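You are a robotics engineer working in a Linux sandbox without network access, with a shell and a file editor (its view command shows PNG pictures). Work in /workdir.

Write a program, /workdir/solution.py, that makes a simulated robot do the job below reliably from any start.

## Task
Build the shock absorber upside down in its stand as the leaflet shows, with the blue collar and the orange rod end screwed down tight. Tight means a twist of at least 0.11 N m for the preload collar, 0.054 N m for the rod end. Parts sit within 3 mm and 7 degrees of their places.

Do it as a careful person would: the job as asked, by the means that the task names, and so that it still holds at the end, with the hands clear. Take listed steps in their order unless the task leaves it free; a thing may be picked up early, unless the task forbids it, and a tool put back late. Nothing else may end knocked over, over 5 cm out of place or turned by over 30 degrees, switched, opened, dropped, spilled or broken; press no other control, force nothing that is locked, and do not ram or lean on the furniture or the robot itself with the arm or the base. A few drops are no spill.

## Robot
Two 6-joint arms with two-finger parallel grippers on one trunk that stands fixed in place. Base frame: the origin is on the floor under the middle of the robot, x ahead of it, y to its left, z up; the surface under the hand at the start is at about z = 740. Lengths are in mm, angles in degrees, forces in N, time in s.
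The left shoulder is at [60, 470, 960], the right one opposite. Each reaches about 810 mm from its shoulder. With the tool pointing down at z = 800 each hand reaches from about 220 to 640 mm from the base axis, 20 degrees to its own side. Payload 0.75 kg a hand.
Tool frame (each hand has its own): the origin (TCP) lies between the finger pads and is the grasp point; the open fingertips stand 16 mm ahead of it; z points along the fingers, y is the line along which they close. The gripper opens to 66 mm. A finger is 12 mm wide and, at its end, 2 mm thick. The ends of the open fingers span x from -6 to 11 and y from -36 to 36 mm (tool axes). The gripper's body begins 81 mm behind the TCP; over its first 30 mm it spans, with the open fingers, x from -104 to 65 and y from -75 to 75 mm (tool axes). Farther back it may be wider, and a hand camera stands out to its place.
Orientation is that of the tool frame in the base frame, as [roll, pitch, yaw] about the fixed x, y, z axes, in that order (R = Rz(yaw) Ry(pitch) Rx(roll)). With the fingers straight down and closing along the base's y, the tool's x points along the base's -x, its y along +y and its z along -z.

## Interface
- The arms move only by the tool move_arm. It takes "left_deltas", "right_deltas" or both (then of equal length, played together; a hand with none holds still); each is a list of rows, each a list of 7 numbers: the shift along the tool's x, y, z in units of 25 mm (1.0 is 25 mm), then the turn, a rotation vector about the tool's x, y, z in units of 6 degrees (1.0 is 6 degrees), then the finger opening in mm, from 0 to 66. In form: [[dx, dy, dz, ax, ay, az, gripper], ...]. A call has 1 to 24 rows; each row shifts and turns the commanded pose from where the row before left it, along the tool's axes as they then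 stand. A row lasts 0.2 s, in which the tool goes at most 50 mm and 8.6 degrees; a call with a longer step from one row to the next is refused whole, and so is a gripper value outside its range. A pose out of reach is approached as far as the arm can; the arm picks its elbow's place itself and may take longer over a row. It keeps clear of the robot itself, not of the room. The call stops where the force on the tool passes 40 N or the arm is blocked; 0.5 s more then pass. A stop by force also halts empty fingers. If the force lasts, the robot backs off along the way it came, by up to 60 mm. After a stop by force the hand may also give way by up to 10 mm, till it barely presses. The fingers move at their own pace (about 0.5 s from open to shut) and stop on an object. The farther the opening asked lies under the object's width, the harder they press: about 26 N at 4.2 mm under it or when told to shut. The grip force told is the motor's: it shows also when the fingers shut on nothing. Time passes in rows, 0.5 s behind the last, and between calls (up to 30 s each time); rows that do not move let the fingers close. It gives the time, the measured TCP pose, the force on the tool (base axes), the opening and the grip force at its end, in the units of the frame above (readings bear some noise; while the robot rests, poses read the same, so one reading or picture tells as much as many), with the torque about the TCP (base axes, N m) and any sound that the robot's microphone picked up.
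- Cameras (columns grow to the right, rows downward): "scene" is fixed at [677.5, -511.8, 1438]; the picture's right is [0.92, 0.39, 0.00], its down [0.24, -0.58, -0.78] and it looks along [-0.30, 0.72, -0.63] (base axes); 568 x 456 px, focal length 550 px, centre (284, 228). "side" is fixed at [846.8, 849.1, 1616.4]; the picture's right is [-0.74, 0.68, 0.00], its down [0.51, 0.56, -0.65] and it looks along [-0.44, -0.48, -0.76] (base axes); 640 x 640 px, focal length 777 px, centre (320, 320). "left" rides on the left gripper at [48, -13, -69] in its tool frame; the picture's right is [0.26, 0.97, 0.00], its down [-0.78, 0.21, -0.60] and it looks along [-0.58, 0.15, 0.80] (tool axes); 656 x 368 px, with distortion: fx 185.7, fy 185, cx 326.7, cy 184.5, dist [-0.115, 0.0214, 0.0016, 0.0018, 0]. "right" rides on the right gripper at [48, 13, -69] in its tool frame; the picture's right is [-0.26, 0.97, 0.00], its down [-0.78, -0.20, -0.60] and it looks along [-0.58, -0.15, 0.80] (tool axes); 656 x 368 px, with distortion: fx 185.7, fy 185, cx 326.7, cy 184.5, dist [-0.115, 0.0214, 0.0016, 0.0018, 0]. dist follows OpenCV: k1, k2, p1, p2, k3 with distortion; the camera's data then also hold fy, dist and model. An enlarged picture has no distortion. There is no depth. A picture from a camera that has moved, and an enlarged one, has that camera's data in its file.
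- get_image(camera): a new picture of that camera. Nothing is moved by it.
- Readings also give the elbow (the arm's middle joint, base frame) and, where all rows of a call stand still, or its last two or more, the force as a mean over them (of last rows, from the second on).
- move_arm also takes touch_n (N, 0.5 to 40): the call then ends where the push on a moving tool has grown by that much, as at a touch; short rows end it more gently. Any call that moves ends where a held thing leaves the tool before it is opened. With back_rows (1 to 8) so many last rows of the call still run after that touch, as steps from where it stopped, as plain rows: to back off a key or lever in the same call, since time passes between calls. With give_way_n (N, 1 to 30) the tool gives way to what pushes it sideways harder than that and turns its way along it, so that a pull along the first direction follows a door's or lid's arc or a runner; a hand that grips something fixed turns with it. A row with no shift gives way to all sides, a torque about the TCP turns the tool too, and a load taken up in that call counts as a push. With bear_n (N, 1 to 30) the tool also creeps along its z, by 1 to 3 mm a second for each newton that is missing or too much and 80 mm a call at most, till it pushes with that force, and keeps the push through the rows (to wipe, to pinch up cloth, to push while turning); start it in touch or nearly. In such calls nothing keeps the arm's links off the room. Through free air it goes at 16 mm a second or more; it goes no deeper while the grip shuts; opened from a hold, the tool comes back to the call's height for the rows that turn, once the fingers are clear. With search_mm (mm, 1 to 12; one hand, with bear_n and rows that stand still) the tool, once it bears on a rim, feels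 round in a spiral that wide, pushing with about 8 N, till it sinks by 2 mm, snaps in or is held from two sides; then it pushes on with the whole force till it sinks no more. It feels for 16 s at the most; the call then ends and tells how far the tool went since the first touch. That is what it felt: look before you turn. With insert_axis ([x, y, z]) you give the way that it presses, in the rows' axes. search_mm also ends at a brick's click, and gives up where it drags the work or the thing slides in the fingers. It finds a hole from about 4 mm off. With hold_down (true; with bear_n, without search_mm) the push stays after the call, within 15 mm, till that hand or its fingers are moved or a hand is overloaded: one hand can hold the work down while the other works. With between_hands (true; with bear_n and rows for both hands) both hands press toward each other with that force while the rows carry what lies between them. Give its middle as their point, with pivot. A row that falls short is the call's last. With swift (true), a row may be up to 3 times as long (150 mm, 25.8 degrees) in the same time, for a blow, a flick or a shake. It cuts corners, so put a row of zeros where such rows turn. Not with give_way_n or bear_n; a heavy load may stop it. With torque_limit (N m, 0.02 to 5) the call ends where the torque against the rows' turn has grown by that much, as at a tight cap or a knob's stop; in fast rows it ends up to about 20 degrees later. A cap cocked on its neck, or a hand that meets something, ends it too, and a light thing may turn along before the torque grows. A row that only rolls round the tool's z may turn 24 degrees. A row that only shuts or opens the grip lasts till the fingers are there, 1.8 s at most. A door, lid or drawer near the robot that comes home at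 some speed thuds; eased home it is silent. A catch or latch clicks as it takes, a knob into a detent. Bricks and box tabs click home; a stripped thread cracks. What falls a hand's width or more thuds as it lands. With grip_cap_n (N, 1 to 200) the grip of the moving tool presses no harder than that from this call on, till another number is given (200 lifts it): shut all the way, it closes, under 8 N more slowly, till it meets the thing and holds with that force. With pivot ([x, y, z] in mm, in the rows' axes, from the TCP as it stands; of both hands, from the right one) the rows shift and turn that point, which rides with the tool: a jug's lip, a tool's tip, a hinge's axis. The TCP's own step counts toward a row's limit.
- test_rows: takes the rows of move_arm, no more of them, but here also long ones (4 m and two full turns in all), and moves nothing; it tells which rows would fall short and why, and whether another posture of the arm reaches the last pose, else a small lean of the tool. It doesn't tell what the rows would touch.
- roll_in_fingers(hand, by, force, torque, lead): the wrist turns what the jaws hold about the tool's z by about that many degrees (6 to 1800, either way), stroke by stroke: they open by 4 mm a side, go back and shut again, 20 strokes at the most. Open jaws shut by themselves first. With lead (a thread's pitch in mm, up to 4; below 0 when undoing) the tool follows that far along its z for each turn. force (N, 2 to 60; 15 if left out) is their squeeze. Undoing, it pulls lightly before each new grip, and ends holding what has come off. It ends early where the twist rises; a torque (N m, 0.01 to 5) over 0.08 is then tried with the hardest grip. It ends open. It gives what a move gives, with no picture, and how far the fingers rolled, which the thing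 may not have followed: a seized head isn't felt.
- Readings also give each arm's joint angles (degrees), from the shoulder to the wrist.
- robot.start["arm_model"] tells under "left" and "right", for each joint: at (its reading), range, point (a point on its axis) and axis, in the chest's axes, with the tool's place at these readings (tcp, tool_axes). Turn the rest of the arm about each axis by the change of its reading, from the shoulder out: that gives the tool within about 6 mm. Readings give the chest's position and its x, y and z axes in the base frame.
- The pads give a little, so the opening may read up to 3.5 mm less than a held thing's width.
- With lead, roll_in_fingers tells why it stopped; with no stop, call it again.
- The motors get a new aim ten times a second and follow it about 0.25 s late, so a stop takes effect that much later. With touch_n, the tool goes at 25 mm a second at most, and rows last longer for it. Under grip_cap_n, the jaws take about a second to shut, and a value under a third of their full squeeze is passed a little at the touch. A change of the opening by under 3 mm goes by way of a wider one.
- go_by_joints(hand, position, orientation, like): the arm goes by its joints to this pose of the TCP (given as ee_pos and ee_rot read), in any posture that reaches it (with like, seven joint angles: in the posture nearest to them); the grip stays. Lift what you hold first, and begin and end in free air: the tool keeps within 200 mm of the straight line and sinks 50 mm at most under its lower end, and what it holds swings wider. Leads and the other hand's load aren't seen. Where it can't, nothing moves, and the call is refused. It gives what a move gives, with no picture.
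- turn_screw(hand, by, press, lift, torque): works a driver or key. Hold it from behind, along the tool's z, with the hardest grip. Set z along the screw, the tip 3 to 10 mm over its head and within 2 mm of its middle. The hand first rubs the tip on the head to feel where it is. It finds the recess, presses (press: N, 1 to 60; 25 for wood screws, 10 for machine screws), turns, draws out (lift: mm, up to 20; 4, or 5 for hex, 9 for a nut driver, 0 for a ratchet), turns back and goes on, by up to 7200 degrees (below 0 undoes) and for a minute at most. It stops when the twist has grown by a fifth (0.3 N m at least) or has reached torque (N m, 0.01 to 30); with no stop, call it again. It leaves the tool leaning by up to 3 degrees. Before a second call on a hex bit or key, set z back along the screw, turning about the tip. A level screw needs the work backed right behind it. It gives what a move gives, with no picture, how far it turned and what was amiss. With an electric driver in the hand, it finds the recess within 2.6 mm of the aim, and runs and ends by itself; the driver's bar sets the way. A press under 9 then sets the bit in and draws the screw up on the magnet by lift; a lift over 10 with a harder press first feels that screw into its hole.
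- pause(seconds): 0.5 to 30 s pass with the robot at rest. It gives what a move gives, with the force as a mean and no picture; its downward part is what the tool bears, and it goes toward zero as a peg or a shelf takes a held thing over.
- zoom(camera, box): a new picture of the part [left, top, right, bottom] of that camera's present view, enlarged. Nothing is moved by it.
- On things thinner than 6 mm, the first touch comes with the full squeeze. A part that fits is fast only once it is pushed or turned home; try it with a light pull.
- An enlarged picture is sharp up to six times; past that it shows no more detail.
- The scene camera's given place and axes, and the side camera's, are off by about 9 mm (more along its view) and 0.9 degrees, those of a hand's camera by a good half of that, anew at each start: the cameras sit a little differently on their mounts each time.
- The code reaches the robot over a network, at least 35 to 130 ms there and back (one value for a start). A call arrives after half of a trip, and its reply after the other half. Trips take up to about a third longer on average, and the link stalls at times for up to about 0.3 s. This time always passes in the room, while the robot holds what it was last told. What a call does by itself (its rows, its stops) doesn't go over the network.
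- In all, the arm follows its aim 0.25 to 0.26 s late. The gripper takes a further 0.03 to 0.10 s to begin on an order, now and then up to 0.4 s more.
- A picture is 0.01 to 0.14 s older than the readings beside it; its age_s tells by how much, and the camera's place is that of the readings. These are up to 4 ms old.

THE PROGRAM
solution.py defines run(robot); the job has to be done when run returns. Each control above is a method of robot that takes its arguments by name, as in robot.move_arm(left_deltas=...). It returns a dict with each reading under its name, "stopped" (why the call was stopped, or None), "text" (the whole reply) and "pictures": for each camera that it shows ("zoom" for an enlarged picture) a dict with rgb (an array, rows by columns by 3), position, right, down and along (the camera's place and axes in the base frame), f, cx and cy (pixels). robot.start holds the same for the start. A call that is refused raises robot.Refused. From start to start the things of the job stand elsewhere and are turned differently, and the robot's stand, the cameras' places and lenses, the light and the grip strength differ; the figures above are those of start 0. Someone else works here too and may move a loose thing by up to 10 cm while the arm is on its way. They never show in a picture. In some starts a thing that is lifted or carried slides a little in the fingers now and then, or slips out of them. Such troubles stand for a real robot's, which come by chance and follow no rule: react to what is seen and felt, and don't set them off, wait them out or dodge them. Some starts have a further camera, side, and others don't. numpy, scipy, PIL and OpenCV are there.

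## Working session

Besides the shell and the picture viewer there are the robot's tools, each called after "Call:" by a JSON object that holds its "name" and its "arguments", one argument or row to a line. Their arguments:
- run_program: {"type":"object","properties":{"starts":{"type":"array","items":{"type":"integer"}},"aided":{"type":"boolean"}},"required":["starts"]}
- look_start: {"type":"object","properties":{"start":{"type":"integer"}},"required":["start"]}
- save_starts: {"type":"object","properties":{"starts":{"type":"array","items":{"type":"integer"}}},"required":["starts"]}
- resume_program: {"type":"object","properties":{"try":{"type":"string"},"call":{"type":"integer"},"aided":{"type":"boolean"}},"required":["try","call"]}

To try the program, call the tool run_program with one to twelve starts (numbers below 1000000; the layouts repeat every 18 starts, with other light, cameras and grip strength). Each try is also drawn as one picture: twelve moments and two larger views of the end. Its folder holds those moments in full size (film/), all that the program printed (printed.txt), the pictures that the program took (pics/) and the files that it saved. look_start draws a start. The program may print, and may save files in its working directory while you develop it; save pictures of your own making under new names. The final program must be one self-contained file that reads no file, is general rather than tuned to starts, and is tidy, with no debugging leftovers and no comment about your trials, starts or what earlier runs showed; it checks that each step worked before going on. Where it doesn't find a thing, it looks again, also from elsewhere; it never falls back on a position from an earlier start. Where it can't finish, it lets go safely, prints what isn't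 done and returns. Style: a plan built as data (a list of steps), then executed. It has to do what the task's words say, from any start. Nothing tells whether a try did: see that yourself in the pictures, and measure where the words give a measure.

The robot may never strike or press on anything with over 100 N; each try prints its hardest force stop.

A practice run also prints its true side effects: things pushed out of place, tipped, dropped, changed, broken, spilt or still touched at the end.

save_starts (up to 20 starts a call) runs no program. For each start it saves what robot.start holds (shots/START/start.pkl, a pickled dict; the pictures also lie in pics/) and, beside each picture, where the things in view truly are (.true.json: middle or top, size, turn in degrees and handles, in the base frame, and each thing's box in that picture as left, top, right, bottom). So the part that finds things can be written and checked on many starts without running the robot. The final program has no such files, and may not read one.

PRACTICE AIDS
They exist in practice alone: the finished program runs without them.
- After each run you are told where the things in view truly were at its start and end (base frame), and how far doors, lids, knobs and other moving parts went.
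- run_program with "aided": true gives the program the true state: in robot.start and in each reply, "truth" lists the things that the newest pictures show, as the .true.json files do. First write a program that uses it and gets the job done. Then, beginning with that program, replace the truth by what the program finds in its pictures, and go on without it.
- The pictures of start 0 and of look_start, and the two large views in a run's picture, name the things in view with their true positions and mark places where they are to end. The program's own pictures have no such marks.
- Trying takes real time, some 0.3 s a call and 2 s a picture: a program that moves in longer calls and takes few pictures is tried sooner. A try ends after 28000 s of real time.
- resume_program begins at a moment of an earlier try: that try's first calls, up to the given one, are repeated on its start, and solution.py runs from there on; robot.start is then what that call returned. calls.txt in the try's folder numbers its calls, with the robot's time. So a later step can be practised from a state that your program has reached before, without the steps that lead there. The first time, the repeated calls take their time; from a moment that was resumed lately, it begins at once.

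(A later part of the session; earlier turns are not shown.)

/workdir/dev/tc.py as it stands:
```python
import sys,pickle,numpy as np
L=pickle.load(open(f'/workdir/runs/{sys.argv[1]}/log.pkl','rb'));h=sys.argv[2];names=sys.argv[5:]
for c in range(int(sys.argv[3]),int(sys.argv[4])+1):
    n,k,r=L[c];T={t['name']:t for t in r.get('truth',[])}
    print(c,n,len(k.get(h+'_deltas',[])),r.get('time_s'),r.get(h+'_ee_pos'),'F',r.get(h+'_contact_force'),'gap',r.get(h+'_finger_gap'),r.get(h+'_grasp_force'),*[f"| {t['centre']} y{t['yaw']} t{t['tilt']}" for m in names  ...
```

```bash
cd /workdir; grep -v "see \|settle" runs/029_start107/trace.txt | cut -c1-330 | head -150
```

```text
   0 STEP raise the hands  t=0 real=0 cpu=0
   2 STEP calibrate cameras and arms  t=3 real=3 cpu=0
   6     travel left [ 430.  130. 1045.] err [-0.  -1.1 -4.4] q [-46. -58.  56.   8.  80. -31.]
  15     travel left [ 380.  110. 1045.] err [ 0.1 -0.9 -0.3] q [-50. -56.  51.   3.  92. -34.]
  19     travel left [ 300.  150. 1045.] err [-0.2  1.9  0.2] q [-53. -72.  72.   0.  89. -38.]
  24     travel left [ 390.   95. 1045.] err [ 0.4 -0.4 -0.2] q [-48. -48.  36.  -0. 102. -78.]
  29     travel left [ 440.  170. 1045.] err [ 1.3  0.5 -1. ] q [-38. -52.  43.   0.  99.  62.]
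  36     travel right [ 430. -130. 1045.] err [-3.9  7.9 -5.9] q [ 47. -58.  55.  -8.  80.  32.]
  45     travel right [ 380. -110. 1045.] err [-0.1 -1.2  0.1] q [ 50. -57.  51.  -3.  91.  34.]
  48     travel right [ 300. -150. 1045.] err [-0.4 -0.7  1.1] q [ 53. -71.  72.  -0.  89.  38.]
  52     travel right [ 390.  -95. 1045.] err [-0.5  0.3 -2. ] q [ 49. -48.  37.   0. 101.  78.]
  56     travel right [ 440. -170. 1045.] err [ 1.7  0.3 -1.6] q [ 38. -52.  43.  -0.  99. -61.]
  58 offsets [ 0.2  0.7 -1.9 -1.7 -2.8  1.5] [-0.7  1.2 -1.5 -1.  -0.  -2.8]
  58 STEP find the things  t=102 real=184 cpu=22
  60     travel right [ 300. -150. 1045.] err [-1.2  1.5  4.1] q [ 53. -71.  71.  -0.  90.  38.]
  63     travel right [ 380. -110. 1045.] err [-0.8 -2.9 -2.5] q [ 49. -57.  52.  -3.  91.  34.]
  66     travel right [ 430. -130. 1045.] err [ 1.   0.7 -0.2] q [ 46. -59.  56.  -8.  80.  31.]
  72     travel left [ 300.  150. 1045.] err [-1.7 -2.  -3. ] q [-54. -70.  72.   0.  89. -38.]
  75     travel left [ 380.  110. 1045.] err [ 0.5  0.1 -2.4] q [-50. -56.  51.   3.  92. -34.]
  78     travel left [ 430.  130. 1045.] err [ 0.2 -0.1 -0.3] q [-46. -59.  56.   8.  80. -31.]
  80     recognise stand True [363.5 226.2 755. ] y12.0 t0.0 | err [17.5  0.2  0. ] y-167 t0
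  80     recognise holder True [351.4 -66.2 750.5] y-84.1 t0.0 | err [10.4 -2.2 -0.5] y-83 t0 (old)
  80     recognise leaflet True [306.1 508.  872.5] y-91.3 t0.0 | err [20.1 -2.  -0.5] y-91 t0 (old)
  80     recognise shock body True [380.  -13.4 803.5] y94.3 t0.0 | err [14.  -3.4 -0.5] y-83 t0
  80     recognise coil spring True [ 278.8 -205.   772. ] y-74.1 t0.0 | err [ 8.8 -0.   0. ] y-144 t0
  80     recognise preload collar True [243.4 -49.5 744.5] y-96.2 t0.0 | err [11.4  0.5  0.5] y-9 t0
  80     recognise rod end True [412.7  90.4 753.3] y45.7 t0.0 | err [14.7 -2.6  0.3] y-134 t0
  80     recognise spring seat True [336.8  74.7 749.3] y-92.5 t25.1 | err [13.8 -0.3  3.3] y89 t0
  80     recognise bump stop True [253.1  42.4 745.2] y113.4 t0.0 | err [14.1  0.4  0.2] y61 t0
  80 STEP bring the stand within reach  t=142 real=496 cpu=76
  80     grasp stand 3.4 left direct=True lean 10 q [-42. -47.  92.   7.  53.  31.]
  81     travel left [368. 206. 863.] err [-0.3  0.7  0.4] q [-43. -56.  86.   6.  68.  32.]
  82     grasp stand 3.2 left direct=True lean 5 q [-41. -48.  94.   4.  48.  34.]
  83     travel left [370. 207. 862.] err [ 0.9 -0.1  2.5] q [-42. -58.  89.   4.  63.  35.]
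 104       grip left 0 -> 30.6
 104       drag from [366.6 214.1 773.4]
 108       drag [  9.3 -34.8   0. ] to [376.9 182.4 772.5]
 111 STEP put the shock body into the stand  t=215 real=583 cpu=80
 111     grasp shock body 0.5 left direct=True lean 5 q [-56. -25.  41.  -1.  69.  15.]
 113     travel left [378.  -8. 898.] err [ 0.6  0.2 -1.8] q [-56. -32.  38.  -1.  80.  15.]
 115     grasp shock body 0.6 left direct=True lean 10 q [-55. -28.  47.  -5.  62.  31.]
 116     travel left [382.  -2. 896.] err [-0.7  0.7 -3.7] q [-54. -36.  46.  -5.  72.  31.]
 133       grip left 0 -> 18.7
 134       in hand [ 2.7  0.2 11.3] axis [-9.9  0.3] gap 18.7
 134       trim left -0.2
 139       in hand [ 2.7  0.2 11.3] axis [-9.9  0.3] gap 18.7
 139   insert shock body
 141     travel left [401. 191. 847.] err [ 1.6 -0.9  8.3] q [-43. -57.  90.  11.  51. -61.]
 142       in hand [ 2.7  0.2 11.3] axis [-9.9  0.3] gap 18.7
 147       lower to 773.5 True (0.8,1.1,7.4|-3) (0.6,0.3,2.7|1) (0.2,0.2,-0.4|3)
 148       in hand [ 2.7  0.2 11.3] axis [-9.9  0.3] gap 18.7
 153       lower to 764.5 False (-0.6,-0.1,6.2|2) (-0.4,0.2,5.3|1) (0.5,-0.1,3.8|6) (0.5,-0.1,3.8|10) (-0.7,1.9,3.8|2)
 154       in hand [ 2.7  0.2 11.3] axis [-9.9  0.3] gap 18.7
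 156     travel left [401. 193. 848.] err [ 1.1 -2.4  3.4] q [-43. -57.  91.  10.  49. -53.]
 157       in hand [ 2.7  0.2 11.3] axis [-9.9  0.3] gap 18.7
 162       lower to 773.0 True (-0.4,1.1,9.5|-3) (-0.2,0.6,4.6|2) (0.4,1.0,-0.4|2)
 163       in hand [ 2.7  0.2 11.3] axis [-9.9  0.3] gap 18.7
 171       lower to 764.0 False (-0.7,0.9,8.0|1) (-0.6,-0.5,7.2|2) (0.4,-0.5,7.1|0) (0.8,0.2,6.8|0) (0.3,0.3,6.5|0) (0.3,-0.1,4.5|7) (0.9,-0.6,4.4|11) (-1.5,2.3,4.3|1)
 172       in hand [ 2.7  0.2 11.3] axis [-9.9  0.3] gap 18.7
 174     travel left [399. 199. 848.] err [ 0.4 -1.7  5.4] q [-43. -57.  90.  11.  52. -69.]
 175       in hand [3.9 0.6 9.3] axis [-10.7   0.2] gap 18.7
 185       lower to 773.0 True (-1.4,1.7,6.8|-4) (-1.3,1.6,7.1|-2) (-0.0,-0.9,7.5|-3) (-0.1,0.2,1.7|2) (-1.2,1.5,-1.4|2) (-0.2,1.7,-3.2|5) (-0.1,1.6,-3.2|5) (-0.1,1.4,-3.1|3)
 186       in hand [3.9 0.6 9.3] axis [-10.7   0.2] gap 18.7
 200       lower to 764.0 False (-0.3,-3.5,6.1|1) (-0.7,-1.2,6.0|0) (-0.4,-0.7,5.8|1) (-0.5,-0.7,5.8|1) (-0.5,-0.7,5.8|2) (0.8,-2.0,4.5|6) (0.8,-2.0,4.4|6) (0.2,-1.1,4.7|5) (-0.2,-0.8,4.8|5) (-0.5,-0.6,4.6|4) (-0.7,-0.5,4.6|5) (-0.7,-0.6,4.5|8) (-0.4,-0.9,4.3|9) (-1.0,0.6,4.4|1)
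 201       in hand [3.8 0.9 9. ] axis [-10.2   0.3] gap 18.7
 203     travel left [401. 196. 846.] err [ 0.9 -0.3  3.6] q [-43. -56.  91.  11.  51. -61.]
 204       in hand [3.8 1.  8.3] axis [-10.1   0.1] gap 18.7
 212       lower to 772.9 True (-0.1,1.1,7.4|-3) (-1.0,1.2,2.7|2) (-1.1,0.6,1.5|2) (-0.9,2.3,-1.5|1) (0.2,1.7,-1.8|2) (-0.1,-0.0,-2.0|1)
 213       in hand [4.  1.5 7.7] axis [-9.6  0.2] gap 18.7
 221       lower to 763.9 False (0.8,-1.1,5.9|5) (0.8,-1.1,5.9|4) (0.8,-1.1,5.9|4) (-0.2,-0.8,6.1|4) (-0.4,-0.6,6.2|4) (-0.5,-0.5,6.4|5) (-0.4,-0.6,6.3|10) (-1.3,0.1,6.6|2)
 222       in hand [ 3.2  2.1 10.3] axis [-9.   0.3] gap 18.7
 224     travel left [400. 196. 847.] err [-0.2  1.1  3.1] q [-42. -56.  90.  10.  51. -60.]
 225       in hand [ 2.7  2.3 11.5] axis [-9.6  0.4] gap 18.7
 229       lower to 773.1 True (0.8,0.7,3.8|2) (-0.7,1.2,-1.4|2)
 230       in hand [ 2.7  2.3 11.5] axis [-9.7  0.4] gap 18.7
 242       lower to 764.1 False (-1.0,0.7,6.3|2) (1.1,-0.8,5.1|1) (0.3,-0.2,4.7|-0) (-1.0,-1.0,2.9|4) (-1.2,-1.3,2.6|6) (-1.0,-1.3,2.6|6) (-1.1,-1.3,2.6|6) (-1.1,-1.2,2.5|6) (-0.8,-1.2,2.5|5) (-0.1,-1.6,2.5|11) (-0.9,0.6,2.8|-1) (-1.0,1.4,3.1|2)
 243       in hand [ 2.7  2.3 13.2] axis [-10.3   0.2] gap 18.7
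 245     travel left [399. 186. 850.] err [0.1 0.7 1.9] q [-42. -57.  92.   8.  47. -37.]
 246       in hand [ 2.8  2.2 13. ] axis [-10.1   0.1] gap 18.7
 250       lower to 773.0 True (0.3,1.3,2.9|2) (-0.8,0.7,-0.8|2)
 251       in hand [ 2.9  2.2 12.8] axis [-10.2   0.1] gap 18.7
 260       lower to 764.0 False (0.5,-0.0,7.5|1) (-0.7,0.8,4.8|3) (-0.3,-0.6,4.0|2) (-0.4,-0.8,3.8|1) (-0.7,-0.9,3.8|2) (-0.6,-0.9,3.7|2) (-0.6,-1.0,3.6|2) (0.9,-1.7,3.1|12) (-2.1,1.5,3.8|1)
 261       in hand [ 3.1  2.2 12.6] axis [-8.   0.3] gap 18.7
 263     travel left [399. 204. 849.] err [ 2.8 -0.6  5.8] q [-42. -56.  89.  10.  55. -81.]
 264       in hand [ 2.9  2.2 12.9] axis [-8.1  0.3] gap 18.7
 272       lower to 773.4 True (-0.8,1.3,2.9|2) (0.6,-1.8,2.2|2) (0.2,0.6,1.4|-0) (-0.4,1.7,-1.3|1) (0.3,-1.8,-1.5|1) (0.7,-0.7,-1.6|0)
 273       in hand [ 2.9  2.2 13. ] axis [-8.3  0.2] gap 18.7
 289       lower to 764.4 True (0.2,-0.0,6.7|0) (1.0,0.4,4.4|2) (-0.2,1.2,2.7|1) (-1.2,1.0,2.0|2) (-1.0,-0.2,1.9|0) (0.3,0.0,1.7|1) (0.6,-0.7,0.7|5) (0.6,-0.7,0.6|7) (0.6,-0.6,0.6|4) (0.4,-0.5,0.7|3) (0.3,-0.4,0.8|3) (0.5,-0.5,0.7|9) (0.5,-0.5,0.6|7) (0.4,-0.4,0.8|5) (0.5,-0.5,0.7|11) (-0.5,0.3,0.9|1)
 292       lower to 759.4 False (-0.7,0.2,6.1|5) (0.1,-1.0,5.4|14) (-0.9,-0.0,5.6|1)
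 293       in hand [ 2.9  2.2 12.7] axis [-7. -0.] gap 18.7
 295     travel left [393. 179. 849.] err [-0.2  1.   2.7] q [-41. -57.  90.   1.  50.  -8.]
 296       in hand [ 3.   2.2 12.4] axis [-6.8 -0.1] gap 18.7
 302       lower to 772.5 True (-0.5,0.3,7.9|-3) (-2.8,2.0,2.2|0) (-0.4,-1.0,2.1|2) (-0.5,-1.0,-0.4|1)
 303       in hand [ 3.1  2.2 12.3] axis [-6.7 -0.2] gap 18.7
 315       lower to 763.5 False (-1.3,1.8,6.9|1) (1.1,-0.6,7.1|1) (0.7,-0.5,6.8|0) (0.5,0.0,6.5|1) (-0.5,1.2,4.4|6) (-0.5,1.2,4.4|7) (0.4,-0.6,4.2|8) (0.4,-0.7,4.2|8) (0.5,-0.8,4.2|6) (0.4,-0.8,4.2|4) (0.4,-0.8,4.2|10) (-1.3,1.1,4.3|2)
 316       in hand [ 2.6  2.1 13.2] axis [-8.7 -0.5] gap 18.7
 318     travel left [364. 174. 849.] err [-0.3 -1.8  4.1] q [-40. -56.  89. -10.  57.  89.]
 319       in hand [ 2.7  2.2 13. ] axis [-8.6 -0.6] gap 18.7
 324       lower to 772.9 True (-0.3,1.2,1.7|2) (-2.1,0.8,-2.7|2) (-1.0,0.1,-2.9|1)
 325       in hand [ 2.7  2.2 13. ] axis [-8.6 -0.7] gap 18.7
 336       lower to 763.9 False (-0.4,0.5,5.8|2) (0.0,0.9,5.5|2) (0.4,-0.2,5.1|1) (1.0,-0.1,2.9|7) (1.0,0.2,2.7|6) (0.9,0.2,2.6|7) (0.7,0.2,2.6|9) (0.6,0.2,2.6|9) (0.5,0.2,2.6|8) (0.3,0.0,2.7|10) (-3.8,0.1,2.7|1)
 337       in hand [ 3.   2.2 12.2] axis [-9.2 -0.9] gap 18.7
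 339     travel left [388. 165. 848.] err [ 0.2 -1.1  3. ] q [-42. -56.  90.  -5.  48.  18.]
 340       in hand [ 2.9  2.1 12.3] axis [-9.  -0.9] gap 18.7
 345       lower to 773.6 True (-1.5,-0.5,3.0|1) (-0.9,0.0,2.1|2) (0.1,0.5,-0.1|1)
 346       in hand [ 2.9  2.1 12.3] axis [-9.  -0.9] gap 18.7
 357       lower to 764.6 False (-1.3,0.9,7.1|1) (0.5,-1.5,7.1|2) (0.8,0.5,5.8|1) (0.0,1.5,5.7|0) (-1.4,0.5,5.5|1) (-1.5,0.3,3.4|7) (0.4,-1.5,3.4|4) (0.6,-1.4,3.3|6) (0.1,-0.3,3.2|4) (0.2,-0.4,3.1|11) (-1.9,1.9,3.1|0)
 358       in hand [ 2.7  2.1 12.9] axis [-4.9 -1. ] gap 18.7
 360     travel left [373. 167. 850.] err [ 0.7 -1.   6.2] q [-42. -55.  87.  -5.  56.  62.]
 361       in hand [ 2.8  2.2 12.9] axis [-4.5 -1. ] gap 18.7
 366       lower to 773.0 True (0.1,-0.2,6.8|-3) (-1.3,0.2,1.7|2) (-1.0,0.2,-1.2|2)
 367       in hand [ 2.8  2.2 13. ] axis [-4.7 -1. ] gap 18.7
 375       lower to 764.0 False (-1.6,0.4,5.9|2) (-0.5,0.1,5.6|2) (1.1,-0.5,2.8|8) (1.1,-0.5,2.9|6) (1.0,-0.4,2.8|6) (0.1,0.2,2.8|4) (-0.3,0.1,2.7|11) (-3.0,1.7,2.9|1)
 376       in hand [ 2.8  2.2 12.9] axis [-4.4 -1.1] gap 18.7
 378     travel left [381. 163. 849.] err [ 0.8 -0.5  4.8] q [-42. -55.  86.  -4.  55.  39.]
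 379       in hand [ 2.8  2.2 12.9] axis [-4.2 -1.2] gap 18.7
 383       lower to 772.9 True (-0.2,0.3,3.5|2) (-0.6,1.3,-0.1|2)
 384       in hand [ 2.8  2.2 12.9] axis [-4.3 -1.2] gap 18.7
 396       lower to 763.9 False (-1.6,-0.5,7.2|1) (-1.1,-0.1,6.8|1) (0.6,-0.4,6.6|2) (0.5,-0.2,6.3|0) (-0.7,1.8,3.2|6) (-0.6,0.2,2.9|7) (-0.2,-0.6,2.6|9) (-0.2,-0.7,2.6|8) (-0.1,-0.7,2.6|6) (-0.1,-0.7,2.7|6) (0.2,-0.7,2.6|12) (-1.3,3.1,2.8|0)
 397       in hand [ 2.7  2.3 12.8] axis [-6.2 -1. ] gap 18.7
 398   set_down shock body
 399     travel left [258. 114. 833.] err [ 0.  -1.7  7.1] q [-59. -60.  98.  -5.  47.  34.]
 400       in hand [ 3.2  2.3 13.9] axis [-5.9 -1. ] gap 18.7
 405       lower to 739.5 True (3.1,1.7,9.9|1) (2.7,2.1,7.0|3) (2.2,3.1,2.1|3) (1.5,4.0,-2.3|1)
put the shock body into the stand: the shock body does not go into its place
 408     grasp shock body 0.0 left direct=True lean 0 q [-61. -52.  94.   0.  48.  -1.]
 409     travel left [261. 112. 892.] err [-0.1  0.1 -0.9] q [-61. -62.  89.   0.  63.  -1.]
 410     grasp shock body 0.0 left direct=True lean 0 q [-60. -53.  96.  -0.  47.   0.]
 411     travel left [262. 120. 891.] err [ 0.3 -0.2  0.7] q [-60. -63.  91.  -0.  62.   0.]
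 422       grip left 0 -> 18.7
 423       in hand [ 3.8 -0.1 12.6] axis [-0.9 -0.1] gap 18.7
 423       trim left -0.1
 428       in hand [ 3.8 -0.1 12.6] axis [-0.9 -0.1] gap 18.7
 428   insert shock body
 429     travel left [395. 169. 849.] err [-0.6 -0.1  0.1] q [-42. -52.  82.  -0.  59.   7.]
 430       in hand [ 3.8 -0.1 12.6] axis [-0.9 -0.1] gap 18.7
 436       lower to 772.8 True (1.5,-0.3,4.2|2) (-0.3,0.8,3.0|0) (-1.4,1.3,-1.0|2) (-0.1,-0.5,-1.7|2)
 437       in hand [ 3.8 -0.1 12.6] axis [-0.9 -0.1] gap 18.7
 444       lower to 763.8 False (0.5,-1.4,6.0|5) (0.5,-1.3,5.9|5) (0.4,-1.2,5.9|7) (0.0,-0.4,6.0|5) (0.0,-0.3,6.1|9) (-2.4,2.8,5.8|0) (-2.4,2.9,5.8|3)
 445       in hand [ 3.8 -0.1 12.6] axis [-0.9 -0.1] gap 18.7
 447     travel left [392. 169. 848.] err [1.  1.  0.5] q [-42. -52.  83.  -0.  59.  15.]
 448       in hand [ 3.8 -0.1 12.6] axis [-0.9 -0.1] gap 18.7
 455       lower to 772.3 True (-0.1,0.4,2.5|2) (-1.1,1.9,-1.0|3) (-1.6,2.4,-2.7|4) (0.5,-0.7,-2.7|5) (0.6,-0.9,-2.7|0)
 456       in hand [ 3.8 -0.1 12.6] axis [-0.9 -0.1] gap 18.7
 466       lower to 763.3 False (-0.9,0.9,6.4|-1) (-1.3,-0.5,6.5|1) (1.7,-1.1,6.4|-0) (0.4,0.9,6.1|0) (1.3,-0.7,6.2|2) (1.5,-0.9,6.1|9) (-0.6,0.7,6.4|-2) (-0.8,0.7,6.4|6) (-1.0,0.6,6.3|-0) (-0.9,0.7,6.4|1)
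 467       in hand [ 3.8 -0.1 12.6] axis [-0.9 -0.1] gap 18.7
 469     travel left [398. 174. 848.] err [ 0.9 -0.6  3.1] q [-41. -52.  83.  -0.  59.   0.]
 470       in hand [ 3.8 -0.1 12.6] axis [-0.9 -0.1] gap 18.7
 475       lower to 772.3 True (-1.5,0.8,1.7|0) (-0.4,0.8,1.2|1) (0.1,-0.2,0.3|2)
 476       in hand [ 3.8 -0.1 12.6] axis [-0.9 -0.1] gap 18.7
```

```bash
cd /workdir; sed -n 78,262p src/60_job.py
```

```text
    def survey(self, *wanted):
        """Find all loose things; where a wanted one is missing, look from farther afield too."""
        loose = [kind for kind in (STAND, HOLDER, LEAFLET, BODY, SPRING, COLLAR, ROD_END, SEAT, BUMP_STOP)
                 if kind not in self.bench.built and (kind in PARTS or kind not in self.places)]
        views = []
        for lookouts in (LOOKOUTS, TURNED_LOOKOUTS + FAR_LOOKOUTS):
            for arm in sorted(self.arms, key=lambda arm: abs(origin(arm.pose)[1])):
                arm.opening = 66
                for where in lookouts:
                    self.travel(arm, lookout(arm, *where))
                    views += [arm.view(box) for box in TILES]
            for kind in loose:
                self.places.pop(kind, None)
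            missing = [kind for kind in loose if not self.recognise(kind, views) and kind in (wanted or loose)]
            if not missing:
                break
        self.bench.chart([view.behind(self.bench.blinds()) for view in views])
        if missing:
            raise Trouble("cannot find the " + ", ".join(kind.name for kind in missing))
        self.bench.builder = min(self.arms, key=lambda arm: arm.distance(origin(self.places[STAND])))

    def recognise(self, kind, views):
        """Note where these views best agree that a thing is. Gives whether it shows at all."""
        def allowed(point):
            return on_bench(point) and not (kind is COLLAR and self.bench.over(STAND, point, -22))

        def support(finding):
            return sum([sure for sure, pose in found if norm(kind.middle(pose - finding[1])) < 10][:3]) + finding[0]

        blinds = self.bench.blinds(kind) if kind in PARTS else []
        if kind in PARTS and LEAFLET in self.places:
            blinds.append((LEAFLET.shape, self.places[LEAFLET]))
        found = [each for each in ranked(spot(view.behind(blinds), kind, allowed) for view in views) if each[0]]
        sure, pose = max(found, key=support, default=(0, None))
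        if sure > SEEN:
            self.places[kind] = self.bench.rested(kind, pose) if kind in PARTS else levelled(pose)
        return sure > SEEN

    def examine(self, arm, kind, any_way_up=False):
        """Measure a loose thing from close by. Gives how far it is from how it was thought to lie."""
        old = self.places[kind]
        view = arm.look(carry(old, kind.corners()), 14).behind(self.bench.blinds(kind))
        guesses = list(old @ turn(Z, np.arange(0, 180, 20))) if kind is BODY and not upright(old) else [old]
        if any_way_up:
            middle = kind.middle(old)
            guesses += [shift([*middle[:2], self.bench.floor(middle)]) @ pose for pose in kind.attitudes(True)]

        def spread(guess):
            firm = upright(guess) and not (any_way_up and kind.may_lean())
            return np.array([5, 5, 0.3, 0.3, 0.3, 8 * (kind is not BODY)] if firm else [5, 5, 1, 5, 5, 15])

        sure, pose = ranked(refine(view, kind, [guess], spread(guess), shifts=NEARBY) for guess in guesses)[0]
        if sure > SEEN:
            pose = pose @ turn(Z, 180 * (pose[:3, 0] @ old[:3, 0] < 0))
            self.places[kind] = self.bench.rested(kind, pose) if any_way_up else pose
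            tilt = angle_between(axis_of(self.places[kind]), axis_of(old))
            return max(norm(kind.middle(pose) - kind.middle(old)), abs(wrap(tilt, 180 if kind.reversible else 360)) / 2)
        if not self.recognise(kind, [arm.view(WIDE)]):
            if kind in PARTS:
                del self.places[kind]
            raise Trouble(f"the {kind.name} is not where it was")
        return np.inf

    def examine_stand(self, arm):
        """Measure the stand, and so the shock in it, from where this arm is. Gives how far it has moved."""
        old = levelled(self.places[STAND])
        blinds, spread = self.bench.blinds() + arm.blinds(), np.array([5, 5, 3, 0.03, 0.03, 10])
        view = arm.look(carry(old, STAND.corners()), 10).behind(blinds)
        sure, pose = refine(view, STAND, [old], spread, 4, NEARBY)
        if sure < CLEARLY_SEEN:
            elsewhere, guess = spot(arm.look(carry(old, STAND.corners()), 110).behind(arm.blinds()), STAND)
            if elsewhere > GLIMPSED:
                view = arm.look(carry(guess, STAND.corners()), 10).behind(arm.blinds())
                sure, pose = ranked([(sure, pose), refine(view, STAND, [levelled(guess)], spread, 4, NEARBY)])[0]
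        if sure < SEEN:
            raise Trouble("the stand is not where it was")
        moved = pose @ inverse(self.places[STAND])
        for kind in (STAND, *self.bench.built):
            self.places[kind] = moved @ self.places[kind]
        return norm(origin(pose - old)[:2])

    def examine_shaft(self, arm):
        """Measure how the body leans in its slot."""
        body = self.bench.seated(BODY)
        view = arm.look(carry(body, BODY.corners()), 8).behind(self.bench.blinds(BODY) + arm.blinds())
        self.places[BODY] = fit([(view, DAMPER)], body, np.array([0.1, 0.1, 0.1, 0.2, 0.2, 0]), body, 1.5)

    def examine_load(self, arm):
        """Measure how the held part sits in the fingers. Gives by how many degrees it has swung in them."""
        kind = arm.load
        if not arm.holds():
            raise Trouble(f"the {kind.name} has slipped from the fingers")
        held, pad = arm.pose @ arm.load_pose, carry(arm.pose, HANDLING[kind].pad())
        view = arm.look(carry(held, kind.corners()), 8).behind(self.bench.blinds(kind))
        plumb = arm.pose @ turn(Y, heading(-arm.pose[2, [2, 0]]))
        swings, needed = [0], SEEN
        if arm.gap > 10:
            spread = [2, 0.1, 2, 0.1, 3, 0.1]
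            slides = 0.7 * grid(range(-7, 8), [0], range(-7, 32 if kind.height > 30 else 15))
            swings, needed = np.linspace(-30, 30, 2 * int(max(kind.height, 40) / 5) + 1), CLEARLY_SEEN
        elif kind in self.places:   # a narrow gap shows only one edge: trust the height while the part stands,
            spread, slides = [2, 0.05, 0, 0, 0, 0], 0.5 * np.outer(range(-6, 7), X)
        else:                       # and from then on take it to slide straight down
            spread, slides = [0, 0.05, 2, 0, 0, 0], 0.7 * np.outer(range(-4, 15), Z)
        sure, pose = refine(view, kind, [held], np.array(spread), 1.5, axes=plumb)
        if sure < 0.75:
            slides, tried = slides @ plumb[:3, :3].T, []
            for guess in turned_about(held, pad, np.outer(swings, plumb[:3, 1])):
                scores = view.boldness(kind.shape, guess, slides)
                tried.append((scores.max(), shift(slides[scores.argmax()]) @ guess))
            surer, guess = refine(view, kind, [each for _, each in ranked(tried)[:5]], np.array(spread), 1, axes=plumb)
            if surer > max(sure + 0.07, needed):
                sure, pose = surer, guess
        if sure > SEEN:
            arm.load_pose = inverse(arm.pose) @ pose
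        return angle_between(axis_of(held), axis_of(arm.pose @ arm.load_pose))

    def examine_mounted(self, arm, kind, heights):
        """Look for a part on the shock, about these heights over its place. Gives whether it is there."""
        seated = self.bench.seated(kind)
        guesses = seated @ shift(np.outer(heights, Z))
        view = arm.look(carry(guesses, kind.corners()), 10).behind(self.bench.blinds(kind))
        if kind is BODY:
            view.blinds.append((STAND.shape, self.places[STAND]))
        if kind is ROD_END:
            guesses = [guess @ turn(Z, yaw) for guess in guesses for yaw in kind.yaws]
        sure, pose = refine(view, kind, guesses, np.array([0.5, 0.5, 2, 0.5, 0.5, 15 * (kind is ROD_END)]))
        there = sure > SEEN and norm(origin(inverse(seated) @ pose)[:2]) < 4
        if there:
            self.places[kind] = pose
        return there

    def inspect(self, kind):
        """Look for a part on the shock, from several sides if need be. Gives its height over its place, or None."""
        arm = self.bench.builder
        heights = [HANDLING[kind].thread]
        for viewpoint in self.bench.viewpoints():
            self.travel(arm, viewpoint)
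            self.examine_stand(arm)
            if self.examine_mounted(arm, kind, heights):
                return origin(inverse(self.bench.seated(kind)) @ self.places[kind])[2]
            heights = np.arange(0, self.bench.way_in(kind) + 5, 5)
        return None

    # ---- taking and putting

    def choose_grasp(self, kind):
        """Take a part straight to its place where that is easy; else have either arm set it down handier first."""
        bench, handling = self.bench, HANDLING[kind]
        if kind is STAND:
            return bench.grasp(bench.builder, kind, lambda *_: (None, np.zeros(1)), 0, handling.lean)
        best = min((bench.grasp(arm, kind, bench.mounting_costs, 0, handling.lean)
                    for arm in (self.arms if kind is BODY else [bench.builder])), key=lambda grasp: grasp.cost)
        detour = 7 + min(10, bench.mounting_costs(bench.builder, kind, handling.grips(0)[:1])[1].min())
        for least_lean, most_lean in ((0, 60), (75, 145), (155, 180)):
            if best.cost < (np.inf if least_lean else detour + 1):
                break
            for arm in self.arms:
                grasp = bench.grasp(arm, kind, bench.resting_costs, least_lean, most_lean)
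                if grasp.cost + detour < best.cost:
                    best = replace(grasp, cost=grasp.cost + detour, direct=False)
        return best

    def approach(self, kind):
        """Bring open fingers close over a thing that has been seen twice in the same place."""
        moved = np.inf
        for _ in range(8):
            grasp = self.choose_grasp(kind)
            if grasp.arm is None:
                for arm in self.arms:
                    arm.snags.clear()
                if kind in PARTS:
                    del self.places[kind]
                raise Trouble(f"no hand can get at the {kind.name}")
            arm, self.places[kind] = grasp.arm, grasp.place
            arm.opening = float(HANDLING[kind].width(grasp.grip)) + 14
            self.travel(arm, backed(grasp.place @ grasp.grip, 90))
            if moved > 20:
                moved = self.examine(arm, kind, kind not in (STAND, BODY))
                if kind is BODY:
                    self.align_with_holder(arm)
                continue
            arm.move(backed(grasp.place @ grasp.grip, 28))
            moved = self.examine(arm, kind, kind.may_lean())
```

```bash
cd /workdir; awk '$1>=111 && $1<=176' runs/029_start107/trace.txt | cut -c1-200; cd dev; python tc.py 029_start107 left 139 172 "shock body" "shock stand" | cut -c1-220
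```

```text
 111       see stand 0.86 [379.1 187.1 752.1] y11.8 t0.1 | err [20.1 -7.9 -2.9] y-167 t0
 111 STEP put the shock body into the stand  t=215 real=583 cpu=80
 111     grasp shock body 0.5 left direct=True lean 5 q [-56. -25.  41.  -1.  69.  15.]
 113     travel left [378.  -8. 898.] err [ 0.6  0.2 -1.8] q [-56. -32.  38.  -1.  80.  15.]
 114       see shock body 0.80 [382.5 -16.8 802.7] y94.3 t0.9 | err [16.5 -6.8 -1.3] y-83 t0
 115       see holder 0.64 [358.1 -69.2 749.6] y-83.9 t0.1 | err [17.1 -5.2 -1.4] y-83 t0
 115     grasp shock body 0.6 left direct=True lean 10 q [-55. -28.  47.  -5.  62.  31.]
 116     travel left [382.  -2. 896.] err [-0.7  0.7 -3.7] q [-54. -36.  46.  -5.  72.  31.]
 118       see shock body 0.77 [382.2 -19.6 801.4] y-83.9 t1.0 | err [16.2 -9.6 -2.6] y-83 t0
 119       settle [ 0.5  5.7 13.2] [ 0.6 -1.3  1.9] ang 0.4 F1
 128       settle [ 1.  -1.4  5.7] [-0.2 -1.5 -0.4] [ 1.   0.3 -1.4] [ 1.5 -0.7  1.1] [ 1.1 -0.3  1.4] [-1.  -1.5  1.4] [-1.2 -0.9  0.2] [-1.2 -0.8  0.3] [1.  1.  0.2] ang 0.3 F-1
 129       see shock body 0.82 [382.  -19.9 800.8] y-83.9 t0.9 | err [16.  -9.9 -3.2] y-83 t0
 132       settle [1.3 1.2 0.8] [ 1.   0.7 -0.2] [ 0.4  1.  -0.9] [-0.6  0.2 -0.8] ang 0.3 F-2
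 133       grip left 0 -> 18.7
 134       see shock body 0.15 [381.9 -20.  801.4] y-83.9 t1.2 | err [13.9 -9.  -2.6] y-84 t1
 134       see shock body 0.31 [381.4 -15.  805.9] y-83.9 t4.0 | err [13.4 -4.   1.9] y-84 t1
 134       in hand [ 2.7  0.2 11.3] axis [-9.9  0.3] gap 18.7
 134       trim left -0.2
 139       see shock body 0.24 [381.1 -21.5 836.8] y-83.6 t2.2 | err [ 13.1 -10.5  -3.2] y-83 t1
 139       see shock body 0.42 [380.7 -15.7 841.6] y-83.6 t3.7 | err [12.7 -4.7  1.6] y-83 t1
 139       in hand [ 2.7  0.2 11.3] axis [-9.9  0.3] gap 18.7
 139   insert shock body
 141     travel left [401. 191. 847.] err [ 1.6 -0.9  8.3] q [-43. -57.  90.  11.  51. -61.]
 142       see shock body 0.26 [401.3 190.7 851.7] y12.2 t0.7 | err [19.3 -6.3 -0.3] y4 t1
 142       see shock body 0.38 [398.9 190.4 854.7] y12.3 t2.0 | err [16.9 -6.6  2.7] y4 t1
 142       in hand [ 2.7  0.2 11.3] axis [-9.9  0.3] gap 18.7
 143       see stand 0.93 [377.9 191.6 753.5] y12.1 t0.1 | err [18.9 -3.4 -1.5] y-167 t0
 147       lower to 773.5 True (0.8,1.1,7.4|-3) (0.6,0.3,2.7|1) (0.2,0.2,-0.4|3)
 148       see shock body 0.32 [377.2 191.5 831.4] y12.3 t0.4 | err [19.2 -6.5 -0.6] y4 t0
 148       see shock body 0.46 [374.2 191.  835.9] y12.3 t1.8 | err [16.2 -7.   3.9] y4 t0
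 148       in hand [ 2.7  0.2 11.3] axis [-9.9  0.3] gap 18.7
 153       lower to 764.5 False (-0.6,-0.1,6.2|2) (-0.4,0.2,5.3|1) (0.5,-0.1,3.8|6) (0.5,-0.1,3.8|10) (-0.7,1.9,3.8|2)
 154       see shock body 0.27 [376.1 192.7 826.7] y12.3 t0.7 | err [19.1 -6.3 -1.3] y4 t1
 154       see shock body 0.48 [374.2 192.5 829.5] y12.3 t1.1 | err [17.2 -6.5  1.5] y4 t1
 154       in hand [ 2.7  0.2 11.3] axis [-9.9  0.3] gap 18.7
 156     travel left [401. 193. 848.] err [ 1.1 -2.4  3.4] q [-43. -57.  91.  10.  49. -53.]
 157       see shock body 0.20 [400.2 190.8 848.2] y12.0 t0.2 | err [19.2 -7.2 -0.8] y-4 t0
 157       see shock body 0.32 [397.8 190.8 851. ] y12.0 t1.5 | err [16.8 -7.2  2. ] y-4 t0
 157       in hand [ 2.7  0.2 11.3] axis [-9.9  0.3] gap 18.7
 158       see stand 0.87 [378.1 191.7 753. ] y12.1 t0.1 | err [19.1 -3.3 -2. ] y-167 t0
 162       lower to 773.0 True (-0.4,1.1,9.5|-3) (-0.2,0.6,4.6|2) (0.4,1.0,-0.4|2)
 163       see shock body 0.28 [377.3 192.3 830.9] y12.1 t0.6 | err [19.3 -6.7 -1.1] y-4 t1
 163       see shock body 0.48 [374.9 192.3 833.9] y12.1 t1.6 | err [16.9 -6.7  1.9] y-4 t1
 163       in hand [ 2.7  0.2 11.3] axis [-9.9  0.3] gap 18.7
 171       lower to 764.0 False (-0.7,0.9,8.0|1) (-0.6,-0.5,7.2|2) (0.4,-0.5,7.1|0) (0.8,0.2,6.8|0) (0.3,0.3,6.5|0) (0.3,-0.1,4.5|7) (0.9,-0.6,4.4|11) (-1.5,2.3,4.3|1)
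 172       see shock body 0.21 [376.5 193.4 825.4] y12.0 t0.9 | err [20.5 -6.6 -2.6] y-4 t2
 172       see shock body 0.30 [373.1 192.7 830.4] y12.0 t0.8 | err [17.1 -7.3  2.4] y-4 t2
 172       in hand [ 2.7  0.2 11.3] axis [-9.9  0.3] gap 18.7
 174     travel left [399. 199. 848.] err [ 0.4 -1.7  5.4] q [-43. -57.  90.  11.  52. -69.]
 175       see shock body 0.43 [397.6 197.2 850.7] y12.1 t1.0 | err [18.6 -6.8 -0.3] y12 t1
 175       see shock body 0.51 [397.  196.9 851.7] y12.1 t0.6 | err [18.  -7.1  0.7] y12 t1
 175       in hand [3.9 0.6 9.3] axis [-10.7   0.2] gap 18.7
 176       see stand 0.92 [376.7 192.  753. ] y12.1 t0.1 | err [17.7 -3.  -2. ] y-167 t0
139 zoom 0 None None F None gap None None | [368.0, -11.0, 840.0] y-83.0 t1 | [359.0, 195.0, 755.0] y-167.0 t0
140 move_arm 24 268.5 [401.3, 110.9, 875.8] F [6.3, -8.1, -1.4] gap 18.7 26.1 | [392.0, 103.0, 878.0] y-36.0 t2 | [359.0, 195.0, 755.0] y-167.0 t0
141 move_arm 21 273.2 [391.2, 207.8, 851.5] F [0.8, -0.1, 2.0] gap 18.7 26.2 | [382.0, 197.0, 852.0] y4.0 t1 | [359.0, 195.0, 755.0] y-167.0 t0
142 zoom 0 None None F None gap None None | [382.0, 197.0, 852.0] y4.0 t1 | [359.0, 195.0, 755.0] y-167.0 t0
143 zoom 0 None None F None gap None None | [382.0, 197.0, 852.0] y4.0 t1 | [359.0, 195.0, 755.0] y-167.0 t0
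144 move_arm 6 276.6 [367.8, 208.0, 839.3] F [5.2, -5.0, -2.4] gap 18.7 25.8 | [358.0, 197.0, 840.0] y4.0 t0 | [359.0, 195.0, 755.0] y-167.0 t0
145 move_arm 4 278.0 [368.1, 210.5, 839.5] F [1.5, -2.3, -2.6] gap 18.7 25.7 | [358.0, 200.0, 840.0] y4.0 t0 | [359.0, 195.0, 755.0] y-167.0 t0
146 move_arm 5 279.5 [367.9, 209.6, 834.9] F [1.0, -0.5, 1.2] gap 18.7 25.9 | [358.0, 199.0, 835.0] y4.0 t0 | [359.0, 195.0, 755.0] y-167.0 t0
147 move_arm 4 280.9 [367.6, 209.3, 831.9] F [0.7, -0.5, 2.7] gap 18.7 26.1 | [358.0, 198.0, 832.0] y4.0 t0 | [359.0, 195.0, 755.0] y-167.0 t0
148 zoom 0 None None F None gap None None | [358.0, 198.0, 832.0] y4.0 t0 | [359.0, 195.0, 755.0] y-167.0 t0
149 move_arm 4 283.8 [366.8, 209.0, 829.5] F [0.7, -0.8, 2.1] gap 18.7 25.9 | [357.0, 198.0, 830.0] y4.0 t0 | [359.0, 195.0, 755.0] y-167.0 t0
150 move_arm 4 285.2 [367.0, 209.2, 828.7] F [-0.2, 0.6, 1.3] gap 18.7 26.2 | [357.0, 198.0, 829.0] y4.0 t0 | [359.0, 195.0, 755.0] y-167.0 t0
151 move_arm 4 286.5 [367.7, 209.2, 827.2] F [-3.5, 4.0, 5.6] gap 18.7 25.8 | [358.0, 198.0, 828.0] y4.0 t0 | [359.0, 195.0, 755.0] y-167.0 t0
152 move_arm 4 287.9 [367.8, 209.2, 827.2] F [-2.3, 2.8, 10.1] gap 18.7 26.4 | [358.0, 198.0, 828.0] y4.0 t0 | [359.0, 195.0, 755.0] y-167.0 t0
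153 move_arm 1 288.6 [366.6, 210.5, 827.3] F [1.8, -0.7, 2.2] gap 18.7 26.0 | [357.0, 199.0, 828.0] y4.0 t1 | [359.0, 195.0, 755.0] y-167.0 t0
154 zoom 0 None None F None gap None None | [357.0, 199.0, 828.0] y4.0 t1 | [359.0, 195.0, 755.0] y-167.0 t0
155 move_arm 4 291.6 [366.3, 209.5, 844.7] F [1.5, -0.5, -4.6] gap 18.7 26.3 | [357.0, 199.0, 845.0] y4.0 t1 | [359.0, 195.0, 755.0] y-167.0 t0
156 move_arm 7 293.6 [389.8, 207.6, 847.8] F [-4.2, 4.3, -0.4] gap 18.7 26.2 | [381.0, 198.0, 849.0] y-4.0 t0 | [359.0, 195.0, 755.0] y-167.0 t0
157 zoom 0 None None F None gap None None | [381.0, 198.0, 849.0] y-4.0 t0 | [359.0, 195.0, 755.0] y-167.0 t0
158 zoom 0 None None F None gap None None | [381.0, 198.0, 849.0] y-4.0 t0 | [359.0, 195.0, 755.0] y-167.0 t0
159 move_arm 6 296.9 [368.3, 208.1, 840.8] F [1.4, -1.6, -3.1] gap 18.7 26.4 | [359.0, 198.0, 842.0] y-4.0 t0 | [359.0, 195.0, 755.0] y-167.0 t0
160 move_arm 4 298.3 [366.9, 209.8, 840.8] F [3.5, -2.8, -3.4] gap 18.7 25.9 | [357.0, 199.0, 842.0] y-4.0 t0 | [359.0, 195.0, 755.0] y-167.0 t0
161 move_arm 5 299.9 [367.0, 209.4, 836.0] F [-0.5, 0.1, 1.8] gap 18.7 26.2 | [357.0, 199.0, 837.0] y-4.0 t0 | [359.0, 195.0, 755.0] y-167.0 t0
162 move_arm 5 301.4 [367.4, 209.8, 831.1] F [2.0, -1.7, 1.9] gap 18.7 26.1 | [358.0, 199.0, 832.0] y-4.0 t1 | [359.0, 195.0, 755.0] y-167.0 t0
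163 zoom 0 None None F None gap None None | [358.0, 199.0, 832.0] y-4.0 t1 | [359.0, 195.0, 755.0] y-167.0 t0
164 move_arm 4 304.2 [366.4, 209.5, 830.5] F [-0.3, 0.1, 1.1] gap 18.7 26.4 | [357.0, 199.0, 831.0] y-4.0 t1 | [359.0, 195.0, 755.0] y-167.0 t0
165 move_arm 4 305.6 [366.8, 208.3, 829.7] F [0.3, -0.5, 1.7] gap 18.7 26.0 | [357.0, 198.0, 830.0] y-4.0 t0 | [359.0, 195.0, 755.0] y-167.0 t0
166 move_arm 4 306.9 [367.5, 208.6, 829.6] F [0.3, 0.0, 0.2] gap 18.7 26.1 | [358.0, 198.0, 830.0] y-4.0 t0 | [359.0, 195.0, 755.0] y-167.0 t0
167 move_arm 4 308.3 [367.8, 209.3, 829.3] F [0.0, -1.2, 0.3] gap 18.7 25.6 | [358.0, 199.0, 830.0] y-4.0 t0 | [359.0, 195.0, 755.0] y-167.0 t0
168 move_arm 4 309.6 [367.4, 209.3, 829.0] F [0.0, -0.4, 0.1] gap 18.7 25.7 | [358.0, 199.0, 830.0] y-4.0 t0 | [359.0, 195.0, 755.0] y-167.0 t0
169 move_arm 4 311.0 [367.3, 209.0, 827.0] F [0.1, -0.5, 7.4] gap 18.7 25.7 | [358.0, 199.0, 828.0] y-4.0 t0 | [359.0, 195.0, 755.0] y-167.0 t0
170 move_arm 4 312.3 [367.9, 208.8, 826.8] F [-2.4, 2.0, 10.9] gap 18.7 26.0 | [358.0, 198.0, 828.0] y-4.0 t1 | [359.0, 195.0, 755.0] y-167.0 t0
171 move_arm 1 313.1 [365.6, 210.5, 826.9] F [0.0, 1.3, 1.1] gap 18.7 26.0 | [356.0, 200.0, 828.0] y-4.0 t2 | [359.0, 195.0, 755.0] y-167.0 t0
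172 zoom 0 None None F None gap None None | [356.0, 200.0, 828.0] y-4.0 t2 | [359.0, 195.0, 755.0] y-167.0 t0
```

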